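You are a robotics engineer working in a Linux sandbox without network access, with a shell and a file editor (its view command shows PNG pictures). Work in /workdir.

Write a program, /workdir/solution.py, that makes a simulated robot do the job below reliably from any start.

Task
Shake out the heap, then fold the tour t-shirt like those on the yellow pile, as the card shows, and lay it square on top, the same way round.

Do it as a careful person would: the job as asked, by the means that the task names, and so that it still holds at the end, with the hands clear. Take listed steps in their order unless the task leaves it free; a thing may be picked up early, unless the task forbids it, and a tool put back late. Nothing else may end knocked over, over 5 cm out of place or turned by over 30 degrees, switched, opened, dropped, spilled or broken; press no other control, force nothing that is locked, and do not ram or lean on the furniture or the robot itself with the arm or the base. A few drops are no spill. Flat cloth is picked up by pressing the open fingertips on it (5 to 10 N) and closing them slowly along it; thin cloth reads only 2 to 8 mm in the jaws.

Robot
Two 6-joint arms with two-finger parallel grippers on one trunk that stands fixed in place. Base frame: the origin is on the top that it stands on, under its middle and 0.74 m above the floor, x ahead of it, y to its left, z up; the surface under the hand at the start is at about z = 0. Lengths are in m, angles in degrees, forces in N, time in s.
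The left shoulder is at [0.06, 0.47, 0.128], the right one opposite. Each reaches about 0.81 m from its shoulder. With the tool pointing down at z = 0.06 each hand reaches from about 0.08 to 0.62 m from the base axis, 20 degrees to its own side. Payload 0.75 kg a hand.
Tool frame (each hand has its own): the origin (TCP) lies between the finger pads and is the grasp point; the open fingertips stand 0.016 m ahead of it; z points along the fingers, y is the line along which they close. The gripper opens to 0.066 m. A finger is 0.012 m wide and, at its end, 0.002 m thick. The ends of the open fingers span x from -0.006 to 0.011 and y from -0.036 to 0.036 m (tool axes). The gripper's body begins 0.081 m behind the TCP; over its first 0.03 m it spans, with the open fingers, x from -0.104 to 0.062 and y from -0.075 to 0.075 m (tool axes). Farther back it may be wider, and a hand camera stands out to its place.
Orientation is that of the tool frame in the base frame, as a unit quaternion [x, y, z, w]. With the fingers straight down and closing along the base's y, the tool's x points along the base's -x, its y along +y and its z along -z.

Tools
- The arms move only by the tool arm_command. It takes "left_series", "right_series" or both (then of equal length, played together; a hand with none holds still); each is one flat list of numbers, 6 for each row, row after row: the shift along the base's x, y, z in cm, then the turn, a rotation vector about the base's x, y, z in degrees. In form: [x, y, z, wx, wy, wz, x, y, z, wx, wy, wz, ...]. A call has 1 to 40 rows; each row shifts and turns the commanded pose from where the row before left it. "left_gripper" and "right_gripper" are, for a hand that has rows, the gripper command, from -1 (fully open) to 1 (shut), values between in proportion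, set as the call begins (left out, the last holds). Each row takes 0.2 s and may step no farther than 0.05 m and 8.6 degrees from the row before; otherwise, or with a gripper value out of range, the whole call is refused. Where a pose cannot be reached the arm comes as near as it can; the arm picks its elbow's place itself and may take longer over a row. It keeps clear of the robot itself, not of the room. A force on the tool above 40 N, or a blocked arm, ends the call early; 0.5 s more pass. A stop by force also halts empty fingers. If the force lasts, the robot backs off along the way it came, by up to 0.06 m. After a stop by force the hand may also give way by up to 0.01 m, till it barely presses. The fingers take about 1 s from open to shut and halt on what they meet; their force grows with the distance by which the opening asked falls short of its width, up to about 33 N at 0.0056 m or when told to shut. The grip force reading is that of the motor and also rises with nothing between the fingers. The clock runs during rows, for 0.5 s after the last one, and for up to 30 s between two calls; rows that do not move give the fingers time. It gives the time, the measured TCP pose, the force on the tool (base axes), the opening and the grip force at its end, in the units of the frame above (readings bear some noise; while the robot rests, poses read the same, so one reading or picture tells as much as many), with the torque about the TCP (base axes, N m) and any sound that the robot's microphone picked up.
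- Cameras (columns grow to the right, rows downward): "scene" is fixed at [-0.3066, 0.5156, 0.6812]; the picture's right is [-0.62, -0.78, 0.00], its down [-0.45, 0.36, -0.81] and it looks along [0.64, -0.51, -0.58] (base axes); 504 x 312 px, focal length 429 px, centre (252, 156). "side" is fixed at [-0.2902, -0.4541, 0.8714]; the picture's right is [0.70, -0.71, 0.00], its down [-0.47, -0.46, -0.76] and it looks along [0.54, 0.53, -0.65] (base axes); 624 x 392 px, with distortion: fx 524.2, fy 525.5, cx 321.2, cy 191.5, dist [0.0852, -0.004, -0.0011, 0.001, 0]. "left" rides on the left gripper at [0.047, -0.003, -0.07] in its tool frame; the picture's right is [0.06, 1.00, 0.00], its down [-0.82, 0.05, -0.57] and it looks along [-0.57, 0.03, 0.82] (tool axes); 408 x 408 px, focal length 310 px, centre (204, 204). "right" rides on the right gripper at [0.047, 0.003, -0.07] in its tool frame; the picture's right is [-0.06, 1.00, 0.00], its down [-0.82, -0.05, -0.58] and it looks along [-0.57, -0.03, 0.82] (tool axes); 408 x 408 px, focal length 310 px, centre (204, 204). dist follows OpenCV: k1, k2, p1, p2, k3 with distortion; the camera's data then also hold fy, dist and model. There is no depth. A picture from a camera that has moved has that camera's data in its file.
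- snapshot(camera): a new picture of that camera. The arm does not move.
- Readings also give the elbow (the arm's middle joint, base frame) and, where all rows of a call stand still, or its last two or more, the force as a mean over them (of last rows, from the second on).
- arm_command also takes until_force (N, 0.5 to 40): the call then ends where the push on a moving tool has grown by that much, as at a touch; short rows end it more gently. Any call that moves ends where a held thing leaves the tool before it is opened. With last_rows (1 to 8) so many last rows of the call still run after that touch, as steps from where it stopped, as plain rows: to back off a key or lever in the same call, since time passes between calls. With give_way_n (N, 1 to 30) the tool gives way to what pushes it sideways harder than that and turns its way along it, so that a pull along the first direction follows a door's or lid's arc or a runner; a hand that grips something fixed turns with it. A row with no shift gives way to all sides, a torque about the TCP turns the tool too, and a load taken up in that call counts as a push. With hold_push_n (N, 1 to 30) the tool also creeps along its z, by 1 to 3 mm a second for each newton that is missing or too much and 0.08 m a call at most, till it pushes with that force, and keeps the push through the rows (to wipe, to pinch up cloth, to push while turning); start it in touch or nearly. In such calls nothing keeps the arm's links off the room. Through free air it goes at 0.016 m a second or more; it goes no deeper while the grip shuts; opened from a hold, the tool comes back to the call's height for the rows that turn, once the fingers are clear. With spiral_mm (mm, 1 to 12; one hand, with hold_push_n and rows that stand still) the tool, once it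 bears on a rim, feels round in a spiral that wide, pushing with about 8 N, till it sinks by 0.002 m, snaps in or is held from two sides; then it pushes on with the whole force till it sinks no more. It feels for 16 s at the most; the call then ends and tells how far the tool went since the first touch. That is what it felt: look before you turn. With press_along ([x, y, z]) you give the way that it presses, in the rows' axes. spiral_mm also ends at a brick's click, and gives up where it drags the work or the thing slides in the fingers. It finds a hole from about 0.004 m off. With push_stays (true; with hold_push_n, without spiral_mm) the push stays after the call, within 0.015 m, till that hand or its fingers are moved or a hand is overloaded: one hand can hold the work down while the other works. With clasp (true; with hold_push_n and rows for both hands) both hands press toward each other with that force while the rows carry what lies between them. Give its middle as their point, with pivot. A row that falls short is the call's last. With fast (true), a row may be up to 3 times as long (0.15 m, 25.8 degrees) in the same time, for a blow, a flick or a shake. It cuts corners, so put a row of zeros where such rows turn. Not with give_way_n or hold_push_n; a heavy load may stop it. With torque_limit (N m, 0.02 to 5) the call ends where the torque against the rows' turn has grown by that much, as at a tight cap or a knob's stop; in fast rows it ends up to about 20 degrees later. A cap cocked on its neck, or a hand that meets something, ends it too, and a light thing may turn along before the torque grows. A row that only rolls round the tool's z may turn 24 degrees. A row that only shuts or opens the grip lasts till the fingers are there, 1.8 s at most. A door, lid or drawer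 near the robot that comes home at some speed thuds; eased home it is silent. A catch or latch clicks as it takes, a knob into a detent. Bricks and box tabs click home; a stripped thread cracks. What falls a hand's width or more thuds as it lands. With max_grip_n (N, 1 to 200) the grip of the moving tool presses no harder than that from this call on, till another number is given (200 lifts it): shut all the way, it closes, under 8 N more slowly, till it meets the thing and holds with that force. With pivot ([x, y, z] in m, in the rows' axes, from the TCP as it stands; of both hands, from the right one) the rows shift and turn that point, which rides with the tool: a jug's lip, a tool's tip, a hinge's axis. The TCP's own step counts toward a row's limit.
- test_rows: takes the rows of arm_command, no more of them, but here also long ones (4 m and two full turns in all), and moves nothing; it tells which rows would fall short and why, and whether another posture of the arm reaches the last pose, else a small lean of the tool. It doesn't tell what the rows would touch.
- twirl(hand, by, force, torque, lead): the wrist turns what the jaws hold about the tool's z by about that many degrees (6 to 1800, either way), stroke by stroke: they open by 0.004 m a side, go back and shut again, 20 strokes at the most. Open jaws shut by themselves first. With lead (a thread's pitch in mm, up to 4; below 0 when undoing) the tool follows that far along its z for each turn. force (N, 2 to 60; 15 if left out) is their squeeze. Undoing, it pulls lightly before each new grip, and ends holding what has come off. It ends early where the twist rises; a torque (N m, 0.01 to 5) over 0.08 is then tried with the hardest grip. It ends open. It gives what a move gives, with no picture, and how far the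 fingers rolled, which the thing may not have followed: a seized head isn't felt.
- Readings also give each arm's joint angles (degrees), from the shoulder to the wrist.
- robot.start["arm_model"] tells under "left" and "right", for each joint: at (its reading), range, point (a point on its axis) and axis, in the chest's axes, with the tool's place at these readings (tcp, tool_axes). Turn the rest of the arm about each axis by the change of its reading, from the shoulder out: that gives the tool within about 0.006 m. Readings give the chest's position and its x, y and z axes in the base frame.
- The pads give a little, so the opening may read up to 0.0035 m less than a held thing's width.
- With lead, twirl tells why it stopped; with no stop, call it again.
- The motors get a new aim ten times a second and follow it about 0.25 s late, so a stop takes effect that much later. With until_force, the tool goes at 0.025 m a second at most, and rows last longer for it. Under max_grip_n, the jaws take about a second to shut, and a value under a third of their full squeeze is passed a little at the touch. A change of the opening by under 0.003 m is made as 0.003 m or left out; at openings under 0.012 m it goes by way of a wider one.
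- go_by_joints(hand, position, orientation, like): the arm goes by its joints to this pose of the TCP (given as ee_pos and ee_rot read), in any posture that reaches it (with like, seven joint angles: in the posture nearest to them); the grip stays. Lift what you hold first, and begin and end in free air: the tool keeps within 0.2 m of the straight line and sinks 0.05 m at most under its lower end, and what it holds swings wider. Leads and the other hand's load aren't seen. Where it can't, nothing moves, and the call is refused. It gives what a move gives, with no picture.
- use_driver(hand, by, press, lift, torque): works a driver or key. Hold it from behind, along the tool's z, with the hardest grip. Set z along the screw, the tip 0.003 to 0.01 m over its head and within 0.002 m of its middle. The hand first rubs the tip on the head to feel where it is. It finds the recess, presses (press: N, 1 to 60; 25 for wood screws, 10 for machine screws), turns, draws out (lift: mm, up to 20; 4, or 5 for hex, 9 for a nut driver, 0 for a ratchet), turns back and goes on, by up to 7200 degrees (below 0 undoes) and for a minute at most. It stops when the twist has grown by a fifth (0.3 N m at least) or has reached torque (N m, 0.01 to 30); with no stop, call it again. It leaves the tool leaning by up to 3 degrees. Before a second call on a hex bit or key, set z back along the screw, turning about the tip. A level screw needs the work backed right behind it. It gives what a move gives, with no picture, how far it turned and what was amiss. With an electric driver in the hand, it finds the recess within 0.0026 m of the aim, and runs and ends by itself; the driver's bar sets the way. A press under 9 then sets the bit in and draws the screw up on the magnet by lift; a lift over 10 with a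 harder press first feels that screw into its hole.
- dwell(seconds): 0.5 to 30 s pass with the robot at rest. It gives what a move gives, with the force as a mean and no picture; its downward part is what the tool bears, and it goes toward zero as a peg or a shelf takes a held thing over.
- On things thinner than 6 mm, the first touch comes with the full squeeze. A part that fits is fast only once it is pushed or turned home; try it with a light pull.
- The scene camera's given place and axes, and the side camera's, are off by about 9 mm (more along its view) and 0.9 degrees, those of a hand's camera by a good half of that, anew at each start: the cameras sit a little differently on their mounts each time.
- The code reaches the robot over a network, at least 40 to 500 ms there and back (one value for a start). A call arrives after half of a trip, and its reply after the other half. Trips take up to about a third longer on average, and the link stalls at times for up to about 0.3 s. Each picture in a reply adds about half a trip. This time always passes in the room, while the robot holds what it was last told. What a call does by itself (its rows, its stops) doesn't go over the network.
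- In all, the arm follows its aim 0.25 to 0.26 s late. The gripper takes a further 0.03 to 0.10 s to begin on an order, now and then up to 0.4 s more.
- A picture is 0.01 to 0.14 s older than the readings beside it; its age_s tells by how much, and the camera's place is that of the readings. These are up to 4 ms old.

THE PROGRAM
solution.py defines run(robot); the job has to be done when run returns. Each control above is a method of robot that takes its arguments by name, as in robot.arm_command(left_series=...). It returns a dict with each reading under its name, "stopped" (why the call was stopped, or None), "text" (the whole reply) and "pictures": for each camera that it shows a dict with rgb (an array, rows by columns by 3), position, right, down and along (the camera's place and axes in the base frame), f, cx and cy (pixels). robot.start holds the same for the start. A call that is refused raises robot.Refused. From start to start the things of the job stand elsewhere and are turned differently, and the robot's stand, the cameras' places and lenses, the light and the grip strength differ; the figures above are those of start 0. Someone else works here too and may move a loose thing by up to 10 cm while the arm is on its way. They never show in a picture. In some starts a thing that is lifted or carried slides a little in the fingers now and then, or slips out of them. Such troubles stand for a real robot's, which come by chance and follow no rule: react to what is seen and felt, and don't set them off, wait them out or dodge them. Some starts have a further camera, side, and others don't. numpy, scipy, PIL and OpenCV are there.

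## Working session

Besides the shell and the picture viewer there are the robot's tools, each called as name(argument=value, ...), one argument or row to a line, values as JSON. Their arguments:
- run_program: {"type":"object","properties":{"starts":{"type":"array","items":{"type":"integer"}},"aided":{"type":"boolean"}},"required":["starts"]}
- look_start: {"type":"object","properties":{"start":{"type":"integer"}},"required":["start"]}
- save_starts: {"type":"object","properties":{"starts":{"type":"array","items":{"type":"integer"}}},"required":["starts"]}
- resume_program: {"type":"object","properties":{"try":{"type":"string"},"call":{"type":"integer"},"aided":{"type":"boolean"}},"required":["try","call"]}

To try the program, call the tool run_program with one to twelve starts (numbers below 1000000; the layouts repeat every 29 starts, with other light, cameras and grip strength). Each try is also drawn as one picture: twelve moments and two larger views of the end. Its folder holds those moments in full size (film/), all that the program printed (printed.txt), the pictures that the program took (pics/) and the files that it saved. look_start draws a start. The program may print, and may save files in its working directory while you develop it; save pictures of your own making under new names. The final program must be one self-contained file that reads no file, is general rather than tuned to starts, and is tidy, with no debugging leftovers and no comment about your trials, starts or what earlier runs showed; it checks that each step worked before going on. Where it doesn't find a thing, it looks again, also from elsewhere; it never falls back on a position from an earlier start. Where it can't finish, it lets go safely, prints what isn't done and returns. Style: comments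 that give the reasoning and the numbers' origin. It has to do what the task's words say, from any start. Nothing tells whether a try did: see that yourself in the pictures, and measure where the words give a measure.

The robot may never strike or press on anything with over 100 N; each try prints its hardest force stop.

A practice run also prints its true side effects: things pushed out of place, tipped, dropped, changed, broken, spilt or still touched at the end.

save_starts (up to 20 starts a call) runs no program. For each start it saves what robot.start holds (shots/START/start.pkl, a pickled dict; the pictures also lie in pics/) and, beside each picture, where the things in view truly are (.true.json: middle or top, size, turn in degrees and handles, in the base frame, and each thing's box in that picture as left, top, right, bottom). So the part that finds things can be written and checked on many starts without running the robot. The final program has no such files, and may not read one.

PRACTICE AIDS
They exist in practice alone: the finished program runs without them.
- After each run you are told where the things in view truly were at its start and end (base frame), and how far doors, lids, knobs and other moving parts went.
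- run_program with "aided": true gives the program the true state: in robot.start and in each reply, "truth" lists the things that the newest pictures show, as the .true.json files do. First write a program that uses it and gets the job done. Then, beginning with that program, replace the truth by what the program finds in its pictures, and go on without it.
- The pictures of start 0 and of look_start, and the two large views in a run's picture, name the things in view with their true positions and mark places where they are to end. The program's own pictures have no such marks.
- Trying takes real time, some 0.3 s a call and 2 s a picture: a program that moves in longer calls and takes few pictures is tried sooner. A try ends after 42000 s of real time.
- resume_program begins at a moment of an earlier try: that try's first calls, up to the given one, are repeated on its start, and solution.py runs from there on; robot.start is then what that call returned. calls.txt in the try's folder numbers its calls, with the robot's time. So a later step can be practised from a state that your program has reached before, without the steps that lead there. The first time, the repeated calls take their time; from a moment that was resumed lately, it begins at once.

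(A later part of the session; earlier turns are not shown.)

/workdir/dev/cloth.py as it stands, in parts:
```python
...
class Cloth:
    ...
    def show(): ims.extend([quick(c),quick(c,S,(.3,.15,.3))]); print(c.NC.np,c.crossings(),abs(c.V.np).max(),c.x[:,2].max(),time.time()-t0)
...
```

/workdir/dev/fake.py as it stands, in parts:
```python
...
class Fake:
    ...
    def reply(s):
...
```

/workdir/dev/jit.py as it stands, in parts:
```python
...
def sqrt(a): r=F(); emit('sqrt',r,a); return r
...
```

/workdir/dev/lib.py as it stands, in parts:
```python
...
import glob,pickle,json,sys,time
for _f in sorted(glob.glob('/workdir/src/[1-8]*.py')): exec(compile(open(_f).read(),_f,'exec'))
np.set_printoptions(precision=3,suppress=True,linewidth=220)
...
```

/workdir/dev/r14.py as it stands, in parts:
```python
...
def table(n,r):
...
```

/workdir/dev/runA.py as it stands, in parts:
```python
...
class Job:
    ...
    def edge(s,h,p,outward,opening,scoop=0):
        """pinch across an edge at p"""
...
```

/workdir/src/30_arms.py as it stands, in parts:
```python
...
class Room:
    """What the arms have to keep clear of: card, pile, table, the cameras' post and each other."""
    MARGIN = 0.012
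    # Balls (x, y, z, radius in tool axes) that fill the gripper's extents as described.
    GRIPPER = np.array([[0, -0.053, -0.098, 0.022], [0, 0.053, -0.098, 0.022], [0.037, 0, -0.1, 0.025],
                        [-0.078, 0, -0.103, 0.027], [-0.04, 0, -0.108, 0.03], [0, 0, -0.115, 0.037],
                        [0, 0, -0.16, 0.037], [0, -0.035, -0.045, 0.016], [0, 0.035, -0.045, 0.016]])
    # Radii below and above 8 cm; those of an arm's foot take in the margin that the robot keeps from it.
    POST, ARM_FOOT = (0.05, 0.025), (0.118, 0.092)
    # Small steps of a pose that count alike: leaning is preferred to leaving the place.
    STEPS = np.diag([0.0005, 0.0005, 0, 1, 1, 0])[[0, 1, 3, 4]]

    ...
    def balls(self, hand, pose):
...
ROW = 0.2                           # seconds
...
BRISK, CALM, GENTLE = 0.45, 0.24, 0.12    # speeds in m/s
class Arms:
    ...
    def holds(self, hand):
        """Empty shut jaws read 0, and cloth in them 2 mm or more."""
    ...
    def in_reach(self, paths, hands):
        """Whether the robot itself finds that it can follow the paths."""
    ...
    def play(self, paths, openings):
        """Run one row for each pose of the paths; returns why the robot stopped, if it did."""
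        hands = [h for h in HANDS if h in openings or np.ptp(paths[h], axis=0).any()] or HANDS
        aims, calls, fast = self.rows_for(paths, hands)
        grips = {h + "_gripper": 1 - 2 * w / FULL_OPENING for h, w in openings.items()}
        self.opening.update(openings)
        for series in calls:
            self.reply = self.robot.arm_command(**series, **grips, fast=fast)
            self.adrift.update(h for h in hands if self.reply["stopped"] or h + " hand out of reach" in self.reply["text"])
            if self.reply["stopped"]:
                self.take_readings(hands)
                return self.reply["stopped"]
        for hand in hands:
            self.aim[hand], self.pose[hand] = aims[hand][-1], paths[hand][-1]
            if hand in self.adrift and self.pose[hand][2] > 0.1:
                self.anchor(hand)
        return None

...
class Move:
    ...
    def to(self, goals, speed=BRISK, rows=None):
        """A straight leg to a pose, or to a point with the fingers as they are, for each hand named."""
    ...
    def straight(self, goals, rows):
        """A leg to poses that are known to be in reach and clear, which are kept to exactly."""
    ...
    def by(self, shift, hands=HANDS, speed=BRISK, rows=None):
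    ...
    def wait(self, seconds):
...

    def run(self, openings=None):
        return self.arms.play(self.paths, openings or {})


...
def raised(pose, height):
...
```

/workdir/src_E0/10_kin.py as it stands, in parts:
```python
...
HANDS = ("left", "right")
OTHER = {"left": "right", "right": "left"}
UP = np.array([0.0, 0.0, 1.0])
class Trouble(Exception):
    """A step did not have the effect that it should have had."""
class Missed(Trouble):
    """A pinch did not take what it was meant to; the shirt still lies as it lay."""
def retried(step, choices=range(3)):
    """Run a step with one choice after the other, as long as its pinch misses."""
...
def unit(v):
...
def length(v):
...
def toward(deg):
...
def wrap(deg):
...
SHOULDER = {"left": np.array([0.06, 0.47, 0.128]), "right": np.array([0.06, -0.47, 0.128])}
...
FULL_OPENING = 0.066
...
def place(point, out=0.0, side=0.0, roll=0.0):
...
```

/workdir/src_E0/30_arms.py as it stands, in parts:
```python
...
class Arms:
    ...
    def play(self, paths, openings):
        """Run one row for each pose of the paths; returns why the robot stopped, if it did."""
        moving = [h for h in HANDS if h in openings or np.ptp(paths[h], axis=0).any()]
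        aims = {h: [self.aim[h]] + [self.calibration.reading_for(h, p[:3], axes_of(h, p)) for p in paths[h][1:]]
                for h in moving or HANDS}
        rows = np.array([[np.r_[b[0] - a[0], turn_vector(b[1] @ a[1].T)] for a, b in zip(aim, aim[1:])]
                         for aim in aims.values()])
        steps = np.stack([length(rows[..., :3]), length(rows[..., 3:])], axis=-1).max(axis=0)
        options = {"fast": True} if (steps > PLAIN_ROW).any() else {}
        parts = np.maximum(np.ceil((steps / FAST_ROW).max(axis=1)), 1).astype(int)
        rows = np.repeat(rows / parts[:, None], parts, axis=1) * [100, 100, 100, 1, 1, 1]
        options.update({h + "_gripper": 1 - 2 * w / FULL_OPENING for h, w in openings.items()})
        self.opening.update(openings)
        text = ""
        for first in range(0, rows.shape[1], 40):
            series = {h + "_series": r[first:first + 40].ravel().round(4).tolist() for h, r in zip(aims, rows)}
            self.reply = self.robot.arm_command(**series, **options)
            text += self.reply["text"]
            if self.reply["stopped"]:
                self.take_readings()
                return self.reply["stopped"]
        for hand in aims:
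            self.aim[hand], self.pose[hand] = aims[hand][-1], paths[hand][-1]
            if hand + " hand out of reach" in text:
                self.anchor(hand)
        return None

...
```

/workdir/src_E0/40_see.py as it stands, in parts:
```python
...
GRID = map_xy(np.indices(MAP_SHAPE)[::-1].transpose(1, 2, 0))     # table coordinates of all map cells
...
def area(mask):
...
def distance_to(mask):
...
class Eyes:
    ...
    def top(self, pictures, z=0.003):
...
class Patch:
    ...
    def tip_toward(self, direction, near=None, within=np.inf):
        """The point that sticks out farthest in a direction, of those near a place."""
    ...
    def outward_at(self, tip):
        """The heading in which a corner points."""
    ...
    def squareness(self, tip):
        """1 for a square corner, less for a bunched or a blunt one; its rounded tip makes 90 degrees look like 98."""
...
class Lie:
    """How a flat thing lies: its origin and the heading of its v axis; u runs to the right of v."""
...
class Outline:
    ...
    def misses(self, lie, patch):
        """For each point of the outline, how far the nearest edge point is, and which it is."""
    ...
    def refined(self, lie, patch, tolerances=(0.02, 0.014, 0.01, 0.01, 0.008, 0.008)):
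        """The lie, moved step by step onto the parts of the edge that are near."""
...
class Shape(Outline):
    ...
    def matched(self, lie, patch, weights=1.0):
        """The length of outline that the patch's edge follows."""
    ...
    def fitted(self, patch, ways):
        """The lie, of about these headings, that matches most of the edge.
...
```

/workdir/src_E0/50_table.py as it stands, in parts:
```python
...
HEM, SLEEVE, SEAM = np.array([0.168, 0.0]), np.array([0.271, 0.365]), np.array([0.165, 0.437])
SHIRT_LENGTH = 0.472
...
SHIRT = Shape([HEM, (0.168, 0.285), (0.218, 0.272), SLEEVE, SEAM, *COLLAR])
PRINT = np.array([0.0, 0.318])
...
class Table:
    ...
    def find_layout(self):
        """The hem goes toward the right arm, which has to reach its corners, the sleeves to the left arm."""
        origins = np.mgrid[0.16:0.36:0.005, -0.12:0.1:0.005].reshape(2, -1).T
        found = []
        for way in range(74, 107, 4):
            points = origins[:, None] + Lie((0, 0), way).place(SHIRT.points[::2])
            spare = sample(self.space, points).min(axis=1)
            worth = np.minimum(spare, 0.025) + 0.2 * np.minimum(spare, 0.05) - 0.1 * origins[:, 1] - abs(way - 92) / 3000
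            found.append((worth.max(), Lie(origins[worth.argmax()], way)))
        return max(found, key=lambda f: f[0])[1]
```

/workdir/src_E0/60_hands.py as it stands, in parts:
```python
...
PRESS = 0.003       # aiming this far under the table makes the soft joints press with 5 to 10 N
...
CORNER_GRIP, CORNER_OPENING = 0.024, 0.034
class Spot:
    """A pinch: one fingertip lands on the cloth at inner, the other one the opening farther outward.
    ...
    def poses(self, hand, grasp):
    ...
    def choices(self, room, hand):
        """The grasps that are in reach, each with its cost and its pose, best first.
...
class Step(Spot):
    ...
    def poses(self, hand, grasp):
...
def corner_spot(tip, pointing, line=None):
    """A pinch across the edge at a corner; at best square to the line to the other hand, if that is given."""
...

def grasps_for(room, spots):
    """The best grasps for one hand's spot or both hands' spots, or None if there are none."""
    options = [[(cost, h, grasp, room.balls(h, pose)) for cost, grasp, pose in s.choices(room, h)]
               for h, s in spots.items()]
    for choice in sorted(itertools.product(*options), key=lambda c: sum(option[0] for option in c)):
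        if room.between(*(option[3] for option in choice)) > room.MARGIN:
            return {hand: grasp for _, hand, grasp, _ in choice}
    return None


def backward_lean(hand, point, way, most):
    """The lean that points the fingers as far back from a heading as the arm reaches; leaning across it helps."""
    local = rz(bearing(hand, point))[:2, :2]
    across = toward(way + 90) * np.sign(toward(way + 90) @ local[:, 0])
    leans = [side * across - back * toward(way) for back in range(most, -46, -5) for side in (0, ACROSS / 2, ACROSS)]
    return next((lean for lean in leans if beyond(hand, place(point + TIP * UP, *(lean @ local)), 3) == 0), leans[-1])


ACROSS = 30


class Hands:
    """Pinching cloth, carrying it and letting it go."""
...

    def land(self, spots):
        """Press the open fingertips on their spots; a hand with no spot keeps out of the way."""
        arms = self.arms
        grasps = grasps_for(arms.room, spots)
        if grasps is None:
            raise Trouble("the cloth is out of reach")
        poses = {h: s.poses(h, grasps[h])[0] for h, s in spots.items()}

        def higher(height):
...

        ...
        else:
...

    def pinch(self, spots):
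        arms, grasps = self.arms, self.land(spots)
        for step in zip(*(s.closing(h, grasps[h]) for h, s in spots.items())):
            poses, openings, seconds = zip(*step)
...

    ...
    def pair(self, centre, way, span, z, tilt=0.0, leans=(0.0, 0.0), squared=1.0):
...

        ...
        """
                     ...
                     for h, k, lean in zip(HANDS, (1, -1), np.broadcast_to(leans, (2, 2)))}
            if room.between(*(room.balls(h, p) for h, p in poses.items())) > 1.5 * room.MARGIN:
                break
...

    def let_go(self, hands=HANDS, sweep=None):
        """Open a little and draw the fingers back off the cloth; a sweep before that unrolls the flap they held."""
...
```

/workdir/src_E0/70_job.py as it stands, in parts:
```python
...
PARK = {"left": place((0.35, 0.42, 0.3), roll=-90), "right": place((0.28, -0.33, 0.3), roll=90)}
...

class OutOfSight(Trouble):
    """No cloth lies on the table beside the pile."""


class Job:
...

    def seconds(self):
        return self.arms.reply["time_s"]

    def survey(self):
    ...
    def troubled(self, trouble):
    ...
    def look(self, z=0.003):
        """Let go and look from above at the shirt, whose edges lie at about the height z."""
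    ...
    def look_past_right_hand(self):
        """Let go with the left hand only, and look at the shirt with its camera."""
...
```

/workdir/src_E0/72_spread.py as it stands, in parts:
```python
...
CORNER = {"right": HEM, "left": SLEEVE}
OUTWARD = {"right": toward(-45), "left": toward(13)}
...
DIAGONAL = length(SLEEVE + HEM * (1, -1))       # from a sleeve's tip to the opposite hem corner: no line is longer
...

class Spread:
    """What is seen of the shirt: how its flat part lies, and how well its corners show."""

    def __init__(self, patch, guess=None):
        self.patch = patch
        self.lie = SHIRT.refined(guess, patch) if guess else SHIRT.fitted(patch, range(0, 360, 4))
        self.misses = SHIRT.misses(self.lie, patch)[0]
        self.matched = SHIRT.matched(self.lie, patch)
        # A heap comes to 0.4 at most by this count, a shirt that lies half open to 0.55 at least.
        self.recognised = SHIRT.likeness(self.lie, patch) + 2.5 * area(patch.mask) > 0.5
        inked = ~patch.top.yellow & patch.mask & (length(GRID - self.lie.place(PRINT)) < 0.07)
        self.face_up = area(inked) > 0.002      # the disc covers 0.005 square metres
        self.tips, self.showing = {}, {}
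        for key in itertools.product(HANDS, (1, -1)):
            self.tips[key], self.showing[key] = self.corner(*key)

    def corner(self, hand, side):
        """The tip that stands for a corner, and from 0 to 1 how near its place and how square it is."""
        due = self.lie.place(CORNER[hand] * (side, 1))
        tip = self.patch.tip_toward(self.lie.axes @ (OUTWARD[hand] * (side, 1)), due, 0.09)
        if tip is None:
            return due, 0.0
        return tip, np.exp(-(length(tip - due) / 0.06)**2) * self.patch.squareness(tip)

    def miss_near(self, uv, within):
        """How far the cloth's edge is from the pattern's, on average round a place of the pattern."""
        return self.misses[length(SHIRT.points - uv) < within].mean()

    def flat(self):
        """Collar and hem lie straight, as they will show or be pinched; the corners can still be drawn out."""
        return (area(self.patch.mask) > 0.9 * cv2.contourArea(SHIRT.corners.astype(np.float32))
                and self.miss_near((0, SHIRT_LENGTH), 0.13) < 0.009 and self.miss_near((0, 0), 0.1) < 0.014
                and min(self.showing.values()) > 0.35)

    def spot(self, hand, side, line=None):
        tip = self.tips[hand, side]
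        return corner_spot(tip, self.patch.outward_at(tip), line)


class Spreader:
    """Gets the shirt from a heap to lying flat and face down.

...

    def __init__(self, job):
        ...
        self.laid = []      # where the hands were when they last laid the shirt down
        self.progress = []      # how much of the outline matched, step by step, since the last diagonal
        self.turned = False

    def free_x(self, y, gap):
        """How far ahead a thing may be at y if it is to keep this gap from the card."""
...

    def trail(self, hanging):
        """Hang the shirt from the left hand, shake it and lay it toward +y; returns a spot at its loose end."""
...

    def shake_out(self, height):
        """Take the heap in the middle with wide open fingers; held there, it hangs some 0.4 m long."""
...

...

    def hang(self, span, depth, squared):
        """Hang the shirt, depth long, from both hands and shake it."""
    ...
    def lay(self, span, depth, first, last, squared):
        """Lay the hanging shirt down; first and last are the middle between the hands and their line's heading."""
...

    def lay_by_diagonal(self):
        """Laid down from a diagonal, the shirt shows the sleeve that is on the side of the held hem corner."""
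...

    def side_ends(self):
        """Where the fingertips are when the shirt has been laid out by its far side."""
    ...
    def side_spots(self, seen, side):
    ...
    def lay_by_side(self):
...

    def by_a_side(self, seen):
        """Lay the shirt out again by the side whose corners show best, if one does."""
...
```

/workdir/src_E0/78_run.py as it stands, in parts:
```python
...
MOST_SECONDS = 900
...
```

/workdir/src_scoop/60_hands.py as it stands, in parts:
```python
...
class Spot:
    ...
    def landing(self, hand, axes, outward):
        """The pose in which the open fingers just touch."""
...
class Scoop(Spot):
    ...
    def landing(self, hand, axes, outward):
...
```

```bash
cd /workdir; python3 - <<'EOF'
def sub(f,a,b,n=1):
    p='/workdir/src/'+f; s=open(p).read(); assert s.count(a)>=1,(f,a); open(p,'w').write(s.replace(a,b,n))
def between(f,a,b,new):
    p='/workdir/src/'+f; s=open(p).read(); i=s.index(a); j=s.index(b,i) if b else len(s); open(p,'w').write(s[:i]+new+s[j:])
sub('30_arms.py','''        grips = {h + "_gripper": 1 - 2 * w / FULL_OPENING for h, w in openings.items()}
''','''        options = {h + "_gripper": 1 - 2 * w / FULL_OPENING for h, w in openings.items()}
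        if fast:
            options["fast"] = True
''')
sub('30_arms.py','(**series, **grips, fast=fast)','(**series, **options)')
sub('30_arms.py','''    MARGIN = 0.012
''','''    MARGIN, APART = 0.012, 0.02     # from things, and between the arms, of which both may stray
''')
sub('30_arms.py','''    def run(self, openings=None):''','''    def in_reach(self):
        return self.arms.in_reach(self.paths, HANDS)

    def run(self, openings=None):''')
between('60_hands.py','def grasps_for','def backward_lean','''def grasps_for(room, spots):
    """The grasps for one hand's spot or both hands' spots that keep the arms apart, best first."""
    options = [[(cost, h, grasp, room.balls(h, pose)) for cost, grasp, pose in s.choices(room, h)]
               for h, s in spots.items()]
    for choice in sorted(itertools.product(*options), key=lambda c: sum(option[0] for option in c)):
        if room.between(*(option[3] for option in choice)) > room.APART:
            yield {hand: grasp for _, hand, grasp, _ in choice}


''')
sub('60_hands.py','for side in (0, ACROSS / 2, ACROSS)]','for side in (0, 15, 30)]')
sub('60_hands.py','''ACROSS = 30


''','')
between('60_hands.py','    def land(self','        for step in zip(','''    def landing(self, poses):
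        """The move that presses the open fingertips down; a hand that has no part in it keeps out of the way."""
        def higher(height):
            return {h: raised(p, height) for h, p in poses.items()}

        move, above = self.arms.move(), higher(0.09)
        if len(poses) == 2 and length(poses["left"][:2] - poses["right"][:2]) < 0.27:
            # A rolling wrist trails the rest of its arm, so the hands finish rolling well apart.
            move.to({h: p + np.r_[0.05 * unit(p[:2] - above[OTHER[h]][:2]), 0.03, 0, 0, 0] for h, p in above.items()})
            move.wait(2 * ROW).to(above, rows=2)
        else:
            move.to({**{h: PARK[h] for h in HANDS if not self.arms.holds(h)}, **above})
        return move.straight(higher(0.012), 2).straight(higher(0.001 - PRESS), 1).wait(ROW)

    def plan(self, spots):
        """The best grasps that the robot can reach and the move to them, or None.

        Grasps of about the same cost are much alike, so after one that fails, ever more are skipped.
        """
        for rank, grasps in enumerate(itertools.islice(grasps_for(self.arms.room, spots), 101)):
            if np.sqrt(rank) % 1 == 0:
                move = self.landing({h: s.poses(h, grasps[h])[0] for h, s in spots.items()})
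                if move.in_reach():
                    return grasps, move
        return None

    def pinch(self, spots):
        arms, plan = self.arms, self.plan(spots)
        if plan is None:
            raise Trouble("the cloth is out of reach")
        grasps, move = plan
        if move.run({h: s.opening for h, s in spots.items()}):
            raise Missed("a hand met something on its way to the cloth")
''')
sub('60_hands.py','> 1.5 * room.MARGIN:','> room.APART:')

# ---- spreading
between('72_spread.py','class Spread:','class Spreader:','''class Spread:
    """What is seen of the shirt: how its flat part lies, and how well its corners show."""

    def __init__(self, patch, guess=None):
        self.patch = patch
        self.lie = SHIRT.refined(guess, patch) if guess else SHIRT.fitted(patch, range(0, 360, 4))
        self.misses = SHIRT.misses(self.lie, patch)[0]
        self.matched = SHIRT.matched(self.lie, patch)
        # Doubled along any one line, the shirt still covers more than half of its area.
        self.recognised = open_share(patch) > 0.52
        inked = ~patch.top.yellow & patch.mask & (length(GRID - self.lie.place(PRINT)) < 0.07)
        self.face_up = area(inked) > 0.002      # the disc covers 0.005 square metres
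        self.due = {(h, side): self.lie.place(CORNER[h] * (side, 1)) for h in HANDS for side in (1, -1)}
        self.tips, self.showing = {}, {}
        for key, due in self.due.items():
            self.find_corner(key, due)

    def find_corner(self, key, due, within=0.09):
        """Note the tip that stands for a corner, and from 0 to 1 how near its place and how square it is."""
        hand, side = key
        tip = self.patch.tip_toward(self.lie.axes @ (OUTWARD[hand] * (side, 1)), due, within)
        self.tips[key] = due if tip is None else tip
        self.showing[key] = 0 if tip is None else np.exp(-(1.5 * length(tip - due) / within)**2) * self.patch.squareness(tip)

    def corner_near(self, xy):
        return min(self.due, key=lambda key: length(self.due[key] - xy))

    def miss_near(self, uv, within):
        """How far the cloth's edge is from the pattern's, on average round a place of the pattern."""
        return self.misses[length(SHIRT.points - uv) < within].mean()

    def roughness(self):
        """The worst fault, in units of what folding still smooths out: a pleat, a tucked collar or hem, a slack corner."""
        # Its blurred rim makes a quite flat shirt look 4 % larger than the pattern.
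        return max((1.04 - open_share(self.patch)) / 0.065,
                   self.miss_near((0, SHIRT_LENGTH), 0.13) / 0.013, self.miss_near((0, 0), 0.1) / 0.008,
                   *(length(self.tips[key] - due) / 0.032 if self.showing[key] else np.inf for key, due in self.due.items()))

    def spot(self, hand, side, line=None):
        tip = self.tips[hand, side]
        return corner_spot(tip, self.patch.outward_at(tip), line)


''')
sub('72_spread.py','''class Spread:
''','''def open_share(patch):
    return area(patch.mask) / cv2.contourArea(SHIRT.corners.astype(np.float32))


class Spread:
''')
between('72_spread.py','        self.progress = []      #','    def free_x','''        self.progress = []      # how much of the outline matched before each lay by a side
        self.misses = 0         # pinches that missed in a row

''')
between('72_spread.py','    def shake_out','    def hang','''    def took(self, spots):
        """Pinch the spots if they are in reach."""
        if self.hands.plan(spots) is None:
            return False
        self.hands.pinch(spots)
        return True

    def shake_out(self, height):
        """Take the heap in the middle with wide open fingers; held there, it hangs some 0.4 m long."""
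        heap = self.job.look()
        depth = distance_to(~heap.mask)[heap.mask]
        inner = heap.points[depth > depth.max() / 2]
        for xy in inner[np.argsort(length(inner - heap.centre))][::100]:
            if self.took({"left": Spot(xy - (FULL_OPENING / 2, 0), 0, FULL_OPENING, range(-30, 31, 15), height)}):
                return self.trail(0.42)
        raise Trouble("the heap is out of reach")

    def take_back(self):
        """Lift a badly laid shirt off the pile by the part that lies nearest to the left arm."""
        pile = self.job.table.pile
        spots = [Spot(pile.lie.place((u, v)), pile.lie.way, 0.05, range(-90, 91, 15), pile.height + PRESS)
                 for u in (-0.05, 0, 0.05) for v in (0.04, 0, -0.04)]
        self.hands.let_go()
        for spot in sorted(spots, key=lambda s: length(s.inner - SHOULDER["left"][:2])):
            if self.took({"left": spot}):
                self.arms.move().by(UP * 0.35, ["left"], CALM).run()
                return self.trail(0.45)
        raise Trouble("the shirt on the pile is out of reach")

    def stretch(self, spot):
        """Go from one lowest corner to the next till the trail is a diagonal, and lay the shirt down by its ends."""
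        self.progress = []
        for tries_left in (2, 1, 0):
            self.hands.let_go()
            self.hands.pinch({"left": spot})
            spot = self.trail(DIAGONAL - CORNER_GRIP)
            # Hems and cuffs curl, which takes some 3 cm off a trail.
            whole = length(spot.inner - self.laid[0]) > DIAGONAL - 2 * CORNER_GRIP - 0.036
            if (whole or not tries_left) and self.took({"right": spot}):
                self.lay_by_ends(DIAGONAL)
                return self.go_on_from_ends()

''')
between('72_spread.py','    def lay_by_diagonal','    def side_ends','''    def lay_by_ends(self, apart):
        """Lay the shirt down toward the card by two corners that are so far apart."""
        held = self.hands.held
        span = min(length(held["left"] - held["right"]) + 0.015, apart - 2 * CORNER_GRIP)
        last = np.array([min(0.42, self.free_x(-0.05, 0.085)), -0.05]) + span / 2 * toward(82)
        self.hang(span, 0.33, 0)
        self.lay(span, 0.33, (0.16, 0.14, 78), (*last, 82), 0)

    def go_on_from_ends(self):
        """Laid down by a diagonal, the shirt shows its free sleeve; the right hand keeps what it has."""
        seen = Spread(self.job.look_past_right_hand())
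        left, right = map(seen.corner_near, self.laid)
        if not seen.recognised:
            return
        if right[0] == "right":
            # That is a hem corner, and the free sleeve is on its side.
            if seen.showing["left", right[1]] > 0.2 and self.took({"left": self.side_spots(seen, right[1])["left"]}):
                self.lay_by_side()
            return
        if left[0] == "right":
            # That is a sleeve. Pleats shorten the free one, so it is looked for farther round its place.
            free = "left", -right[1]
            seen.find_corner(free, seen.due[free], 0.13)
            if seen.showing[free] < 0.15 or not self.took({"left": seen.spot(*free)}):
                return
            self.lay_by_ends(2 * SLEEVE[0])
        # Laid down by both sleeves, the shirt shows its hem, and the left hand takes over the right one's sleeve.
        seen = Spread(self.job.look())
        sleeve = seen.corner_near(self.laid[1])
        seen.find_corner(sleeve, self.laid[1] - (0, CORNER_GRIP), 0.07)
        if sleeve[0] == "left" and seen.recognised:
            self.by_side(seen, sleeve[1], 0.2)

''')
between('72_spread.py','    def by_a_side',None,'''    def by_side(self, seen, side, least=0.3):
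        """Lay the shirt out by a side, if its corners show well enough."""
        if seen.worth(side) < least or not self.took(self.side_spots(seen, side)):
            return False
        self.progress.append(seen.matched)
        self.lay_by_side()
        return True

    def by_a_side(self, seen):
        """The side that is held ends as side 1, so the shirt turns over when it is held by side -1."""
        # That is wanted when the print is up, and worth a try when the last two lays gained nothing.
        stuck = len(self.progress) > 1 and np.ptp(self.progress[-2:] + [seen.matched]) < 0.12
        wanted = -1 if seen.face_up or stuck else 1
        sides = sorted((1, -1), key=lambda s: -seen.worth(s) * ((3 if stuck else 1.7) if s == wanted else 1))
        return len(self.progress) < 8 and any(self.by_side(seen, side) for side in sides)

    def by_a_sleeve(self, seen):
        """From a sleeve's tip, the opposite hem corner hangs lowest."""
        for side in sorted((1, -1), key=lambda s: -seen.showing["left", s]):
            spot = seen.spot("left", side)
            if seen.showing["left", side] > 0.4 and self.hands.plan({"left": spot}):
                self.stretch(spot)
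                return True
        return False

    def by_a_tip(self, patch):
        """What lies farthest from where the shirt was last held is a corner."""
        held = np.linspace(self.laid[0], self.laid[-1], 20)
        for tip in patch.edge[np.argsort(-cKDTree(held).query(patch.edge)[0])][:200:20]:
            spot = corner_spot(tip, patch.outward_at(tip))
            if self.hands.plan({"left": spot}):
                self.stretch(spot)
                return True
        return False

    def ready(self, seen):
        """Whether the shirt lies flat and face down where it can be folded; each further lay lowers the demand a little."""
        return (seen.roughness() < np.clip(0.84 + 0.08 * len(self.progress), 1, 1.3) and not seen.face_up
                and abs(wrap(seen.lie.way - self.job.table.layout.way)) < 15)

    def step(self, seen):
        """One step toward flat, by the shortest way that what is seen allows and that has not just failed."""
        if seen.recognised and self.misses < 2 and (self.by_a_side(seen) or self.by_a_sleeve(seen)):
            return
        if not (self.laid and self.misses == 0 and self.by_a_tip(seen.patch)):
            # The heap is some 7 cm high and covers a sixth of the shirt's area; each pinch that misses goes deeper.
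            heights = (0.05, 0.03, 0.012) if open_share(seen.patch) < 0.21 else (0.012, 0.004, 0.0)
            self.stretch(retried(self.shake_out, heights))

    def spread(self, afresh):
        """Go on till the shirt is ready for folding, afresh by one step at least; returns how it lies."""
        while True:
            seen = Spread(self.job.look())
            if not afresh and self.ready(seen):
                self.laid, self.progress = [], []
                return seen.lie
            self.job.check_time()
            try:
                self.step(seen)
                afresh, self.misses = False, 0
            except Missed as miss:
                self.job.troubled(miss)
                self.misses += 1
''')
sub('72_spread.py','''    def corner_near(self, xy):''','''    def worth(self, side):
        """How well a side shows; a hem corner that is not the true one does more harm than such a sleeve tip."""
        return self.showing["right", side] * np.sqrt(self.showing["left", side])

    def corner_near(self, xy):''')
sub('70_job.py','''    def seconds(self):
        return self.arms.reply["time_s"]
''','''    def check_time(self):
        if self.arms.reply["time_s"] > MOST_SECONDS:
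            raise TimeoutError("the time that was set for the job is up")
''')
sub('70_job.py','''

class OutOfSight''','''MOST_SECONDS = 900      # three times as long as the job takes


class OutOfSight''')
sub('50_table.py','''            worth = np.minimum(spare, 0.025) + 0.2 * np.minimum(spare, 0.05) - 0.1 * origins[:, 1] - abs(way - 92) / 3000
''','''            # Within 14 cm of its own shoulder the left hand could not take the near sleeve.
            sleeves = origins + Lie((0, 0), way).place(SLEEVE * (-1, 1))
            spare = np.minimum(spare, length(sleeves - SHOULDER["left"][:2]) - 0.14)
            worth = np.minimum(spare, 0.025) + 0.2 * np.minimum(spare, 0.05) - 0.1 * origins[:, 1] - abs(way - 92) / 3000
''')
EOF
sed -n 1,135p dev/fake.py | cut -c1-260
```

```text
"""Fake robot round the stand-in cloth."""
from lib import *
from cloth import Cloth,raster,normals,PAT
from scipy.spatial.transform import Slerp
class Refused(Exception): pass
def box(c,R,h):
    v=np.array([[i,j,k] for i in(-1,1) for j in(-1,1) for k in(-1,1)])*h@R.T+c
    return v,np.array([[0,1,3],[0,3,2],[4,6,7],[4,7,5],[0,4,5],[0,5,1],[2,3,7],[2,7,6],[0,2,6],[0,6,4],[1,5,7],[1,7,3]])
def rod(a,b,r):
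    z=unit(b-a); x=unit(np.cross(z,[.3,.1,1.01])); return box((a+b)/2,np.c_[x,np.cross(z,x),z],[r,r,length(b-a)/2])
def things(n):
    d={}
    for f in sorted(glob.glob(f'/workdir/shots/{n}/pics/*.true.json')):
        for t in json.load(open(f))['things']:
            k=t['name']
            if k not in d or (k.startswith('folded') and t['centre'][2]>d[k]['centre'][2]): d[k]=t
    r=np.random.default_rng(n)
    if 'folding card' not in d: d['folding card']=dict(name='folding card',centre=[r.uniform(.59,.64),r.uniform(-.13,.06),.133] if n!=22 else [-.4,0,.133],yaw=r.uniform(-100,-80))
    return d
def segdist(a,b,c,d):
    t=np.linspace(0,1,7)[:,None]; p=a+(b-a)*t; r=p-c; e=d-c; return length(r-np.clip(r@e/(e@e+1e-12),0,1)[:,None]*e).min()
class Fake:
    Refused=Refused
    def __init__(s,n,seed=0,aided=True,side=True,film=False,flat=None,miss=0,**kw):
        s.rng=rng=np.random.default_rng(seed*100+n); s.st=st=pickle.load(open(f'/workdir/shots/{n}/start.pkl','rb')); s.th=things(n); s.aided=aided; s.miss=miss
        s.c=c=kw.get("cloth") or Cloth(**kw); s.t=0; s.lat=.15; s.warn={}; s.grabs=[]; s.film=[] if film else None; s.tf=0
        p=s.th['folded tour t-shirt']; s.pile=np.array(p['centre'][:2]),p['yaw']; k=s.th['folding card']; s.card=np.array(k['centre'][:2]),k['yaw']
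        c.BOX.np[:7]=[*s.pile[0],*toward(p['yaw'])[:2],.10-.012,.115-.012,.04-.012]
        s.cmd={h:(np.array(st[h+'_ee_pos']),Rotation.from_quat(st[h+'_ee_rot']).as_matrix()) for h in HANDS}
        s.q={h:joints(h,*s.cmd[h]) for h in HANDS}; s.hist={h:[s.q[h]]*8 for h in HANDS}; s.w={h:.066 for h in HANDS}; s.wt=dict(s.w); s.pin={h:None for h in HANDS}; s.f={h:0 for h in HANDS}
        s.now={h:links(h,s.q[h]) for h in HANDS}
        g=cv2.resize(rng.normal(size=(60,700)).astype(np.float32),(1400,1400),interpolation=cv2.INTER_CUBIC); s.woodtex=1+.035*g.T
        s.cast={k:np.exp(rng.normal(size=3)*.03)*rng.uniform(.8,1.15) for k in('left','right','scene','side')}
        s.cams=[k for k in st['pictures'] if side or k!='side']
        if flat is not None: c.flat(*flat); c.run(30)
        else:
            hc=np.array(s.th['tour t-shirt']['centre'][:2]); c.flat((0,0),rng.uniform(0,360),rng.choice([-1,1])); i=rng.integers(len(c.T)); c.x[:,:2]+=hc-c.x[c.T[i],:2].mean(0); bx=c.BOX.np[0]; c.BOX.np[0]=9
            tri,w,_=c.cast(np.r_[hc,1],np.r_[hc,-1]); now=(c.x[c.T[tri]]*w[...,None]).sum(1)
            for d,T in(((0,0,.55),1),((0,0,0),1.),((0,0,-.43),.8)):
                m=int(T*250); c.pins(tri,w,now,now+d,m); c.run(m); now=now+d
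            c.NC.np[1]=0; c.run(150); c.x[:,:2]+=hc-c.x[:,:2].mean(0); c.BOX.np[0]=bx
        s.start=s.reply(); s.start['pictures']={k:s.picture(k) for k in s.cams}
    def truth(s):
        c=s.c; x=c.x.astype(float); m=np.zeros((400,400),np.uint8)
        for t in np.round((x[c.T][...,:2]-x[:,:2].mean(0))*500+200).astype(np.int32): cv2.fillConvexPoly(m,t,1)
        return [dict(name='tour t-shirt',centre=x.mean(0).tolist(),top_z=x[:,2].max(),own_corners=x[c.corners].tolist(),neck=x[c.neckv].mean(0).tolist(),lies_open=m.sum()*4e-6/(c.area/c.layers))]+[s.th[k] for k in('folded tour t-shirt','folding card')]
    def reply(s):
        r={'time_s':round(s.t,1),'stopped':None,'text':'','pictures':{},'left_joint angles':[0]*7,'right_joint angles':[0]*7}
        for h in HANDS:
            _,_,p,R=s.now[h]; r[h+'_ee_pos']=p.tolist(); r[h+'_ee_rot']=Rotation.from_matrix(R).as_quat().tolist(); r[h+'_force']=[0,0,s.f[h]]
            r[h+'_width']=max(s.w[h],0 if s.pin[h] is None else .002); r[h+'_gripper_force']=25. if s.w[h]<.001 else 0.
        if s.aided: r['truth']=s.truth()
        return r
    def note(s,k,v):
        if v>s.warn.get(k,(0,))[0]: s.warn[k]=(round(float(v),3),round(s.t,1))
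    def caps(s,h):
        e,w,p,R=s.now[h]; L=lambda *v:p+R@v
        return [(SHOULDER[h],e,.04),(e,w,.035),(w,L(0,0,-.11),.04),(L(0,-.055,-.1),L(0,.055,-.1),.022),(L(.045,0,-.075),L(-.085,0,-.1),.02),(L(0,0,-.07),L(0,0,-.01),.012)]
    def check(s):
        C={h:s.caps(h) for h in HANDS}; R=rz(s.card[1])
        for h in HANDS:
            for i,(a,b,r) in enumerate(C[h]):
                if i: s.note(h+' post',r+.025-segdist(a,b,np.zeros(3),UP)); s.note(h+' table',r-min(a[2],b[2]))
                if i>2: s.note(h+' own base',r+.07-segdist(a,b,SHOULDER[h]*[1,1,0],SHOULDER[h]))
                p=(np.linspace(a,b,4)-at(s.card[0],0))@R; d=np.c_[abs(p[:,0])-.21,(abs(p[:,1])-.0965*(1-p[:,2]/.265))*.94,p[:,2]-.265]; s.note(h+' card',r-length(np.maximum(d,0)).min())
        for a,b,r in C['left'][1:]:
            for c,d,q in C['right'][1:]: s.note('arms',r+q-segdist(a,b,c,d))
    def grab(s,h):
        _,_,p,R=s.now[h]; w=s.w[h]; c=s.c; got=[]
        for x in(-.003,.007):
            for y in(-1,1): got.append(c.cast(p+R@[x,y*w/2,-.03],p+R@[x,y*w/2,TIP+.003])[:2])
            got.append(c.cast(p+R@[x,-w/2,.006],p+R@[x,w/2,.006])[:2])
        if sum(len(g[0]) for g in got)==0 or p[2]<.03:
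            for x in(-.003,.007):
                for y in np.linspace(0,1,8)[::-1]:
                    g=[c.cast(p+R@[x,k*y*w/2,-.03],p+R@[x,k*y*w/2,TIP+.003])[:2] for k in(-1,1)]
                    if sum(len(a[0]) for a in g):
                        if y<1: got+=g
                        break
        tri=np.concatenate([g[0] for g in got])[:60]; W=np.vstack([g[1] for g in got])[:60]
        if len(tri):
            u=(c.uv[c.T[tri]]*W[...,None]).sum(1); from scipy.cluster.hierarchy import fclusterdata
            g=fclusterdata(np.vstack([u,u[:1]]),.06,'distance')[:-1]; s.grabs.append('%s%s'%(h[0].upper(),''.join('(%d,%d)'%tuple(u[g==k].mean(0)*100) for k in set(g))))
        if len(tri) and s.rng.random()>=s.miss: s.pin[h]=[tri,W,((c.x[c.T[tri]]*W[...,None]).sum(1)-p)@R,w]
    def pinpos(s,h):
        tri,W,l,w0=s.pin[h]; _,_,p,R=s.now[h]; k=s.w[h]/w0; k2=.15+.85*k
        q=np.c_[l[:,0],l[:,1]*k2,TIP-.002+(l[:,2]-TIP+.002)*(.7+.3*k)]@R.T+p; q[:,2]=np.maximum(q[:,2],.002); return q
    def step(s,aim=None):
        c=s.c; old={h:s.pinpos(h) for h in HANDS if s.pin[h]}
        for h in HANDS:
            s.hist[h]=s.hist[h][1:]+[aim[h] if aim and h in aim else s.hist[h][-1]]; s.q[h]=s.q[h]+(s.hist[h][0]-s.q[h])*.18
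            e,w,p,R=links(h,s.q[h]); s.w[h]+=np.clip(s.wt[h]-s.w[h],-.00132,.00132); low=(p+fingertips(R,s.w[h]))[:,2].min()
            s.f[h]=max(-low,0)*1700; s.note(h+' force',s.f[h]-20); s.now[h]=e,w,p+UP*max(-low,0),R
            if s.pin[h] and s.wt[h]>.004 and s.w[h]>.012: s.pin[h]=None; s.damp=12
        H=[h for h in HANDS if s.pin[h]]
        if H: c.pins(np.concatenate([s.pin[h][0] for h in H]),np.vstack([s.pin[h][1] for h in H]),np.vstack([old[h] for h in H]),np.vstack([s.pinpos(h) for h in H]),5)
        else: c.NC.np[1]=0
        if len(H)==2:
            a,b=[(c.uv[c.T[s.pin[h][0]]]*s.pin[h][1][...,None]).sum(1) for h in H]; s.note('overstretch',length(s.now['left'][2]-s.now['right'][2])-length(a[:,None]-b).min()-.03)
        ob=[(np.zeros(3),UP,.025),(np.zeros(3),UP*.001,.05),(at(SHOULDER['left'],-.02),at(SHOULDER['left'],.03),.085)]+[k for h in HANDS for k in s.caps(h)[2:5]]
        R=rz(s.card[1]); ob+=[(at(s.card[0],z)-R[:,0]*.18,at(s.card[0],z)+R[:,0]*.18,r) for z,r in((.02,.085),(.12,.05),(.2,.025))]
        for i,(a,b,r) in enumerate(ob): c.OB.np[i]=[*a,*(b-a),r,1/((b-a)@(b-a))]
        c.NC.np[2]=len(ob)
        if getattr(s,'damp',0)>0:
            s.damp-=1; v=c.V.np; v*=np.minimum(1,.12/(length(v)+1e-9))[:,None]; c.PR.np[5]=0
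            if not H:
                for _ in range(4): c.run(1); v*=np.minimum(1,.12/(length(v)+1e-9))[:,None]
                c.run(1); s.t+=.02; s.awake=25; return
        if H or abs(c.V.np).mean()>.0015 or s.t<.1 or getattr(s,'awake',0)>0: c.run(5); s.awake=25 if H else getattr(s,'awake',0)-1
        s.t+=.02
        if s.film is not None and s.t>s.tf and(H or s.awake>0): s.tf=s.t+s.fdt; s.film.append(s.overview())
    fdt=1.0
    def overview(s):
        ims=[]
        for pos,look in(((.3,.1,1.25),(.3001,.1,0)),((-.8,.1,.55),(.3,.1,.25))):
            z=unit(np.subtract(look,pos)); x=np.array([0,-1.,0]); im=s.render(np.array(pos),np.c_[x,np.cross(z,x),z],300,120,85,240,170,None); ims.append(im[...,::-1].clip(0,255).astype(np.uint8))
        im=np.vstack(ims); cv2.putText(im,'%.1f'%s.t,(2,12),0,.45,(255,255,255),1); return im
    def idle(s,T):
        for _ in range(round(T/.02)): s.step()
    def arm_command(s,fast=False,**k):
        rows={h:np.reshape(k[h+'_series'],(-1,6)) for h in HANDS if h+'_series' in k}; n={len(r) for r in rows.values()}
        if len(n)!=1 or not 1<=max(n)<=40: raise Refused('rows')
        for h,r in rows.items():
            if length(r[:,:3]).max()>5*(3 if fast else 1) or length(r[:,3:]).max()>8.6*(3 if fast else 1): raise Refused('step')
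            if h+'_gripper' in k:
                if abs(k[h+'_gripper'])>1: raise Refused('grip')
                s.wt[h]=(1-k[h+'_gripper'])*.033
                if s.wt[h]<.004 and s.w[h]>.01 and not s.pin[h]: s.grab(h)
        for i in range(max(n)):
            a={h:s.hist[h][-1] for h in rows}; b={}
            for h,r in rows.items():
                s.cmd[h]=s.cmd[h][0]+r[i,:3]/100,turn(r[i,3:])@s.cmd[h][1]; q=joints(h,*s.cmd[h]); b[h]=np.clip(q,JOINT_LOW,JOINT_HIGH)
                s.note(h+' short',length(links(h,b[h])[2]-s.cmd[h][0])-.003); s.note(h+' limit',abs(b[h]-q).max()); s.note(h+' jump',abs(b[h]-a[h]).max()-45)
            for j in range(10): s.step({h:a[h]+(b[h]-a[h])*(j+1)/10 for h in rows})
            s.check()
```

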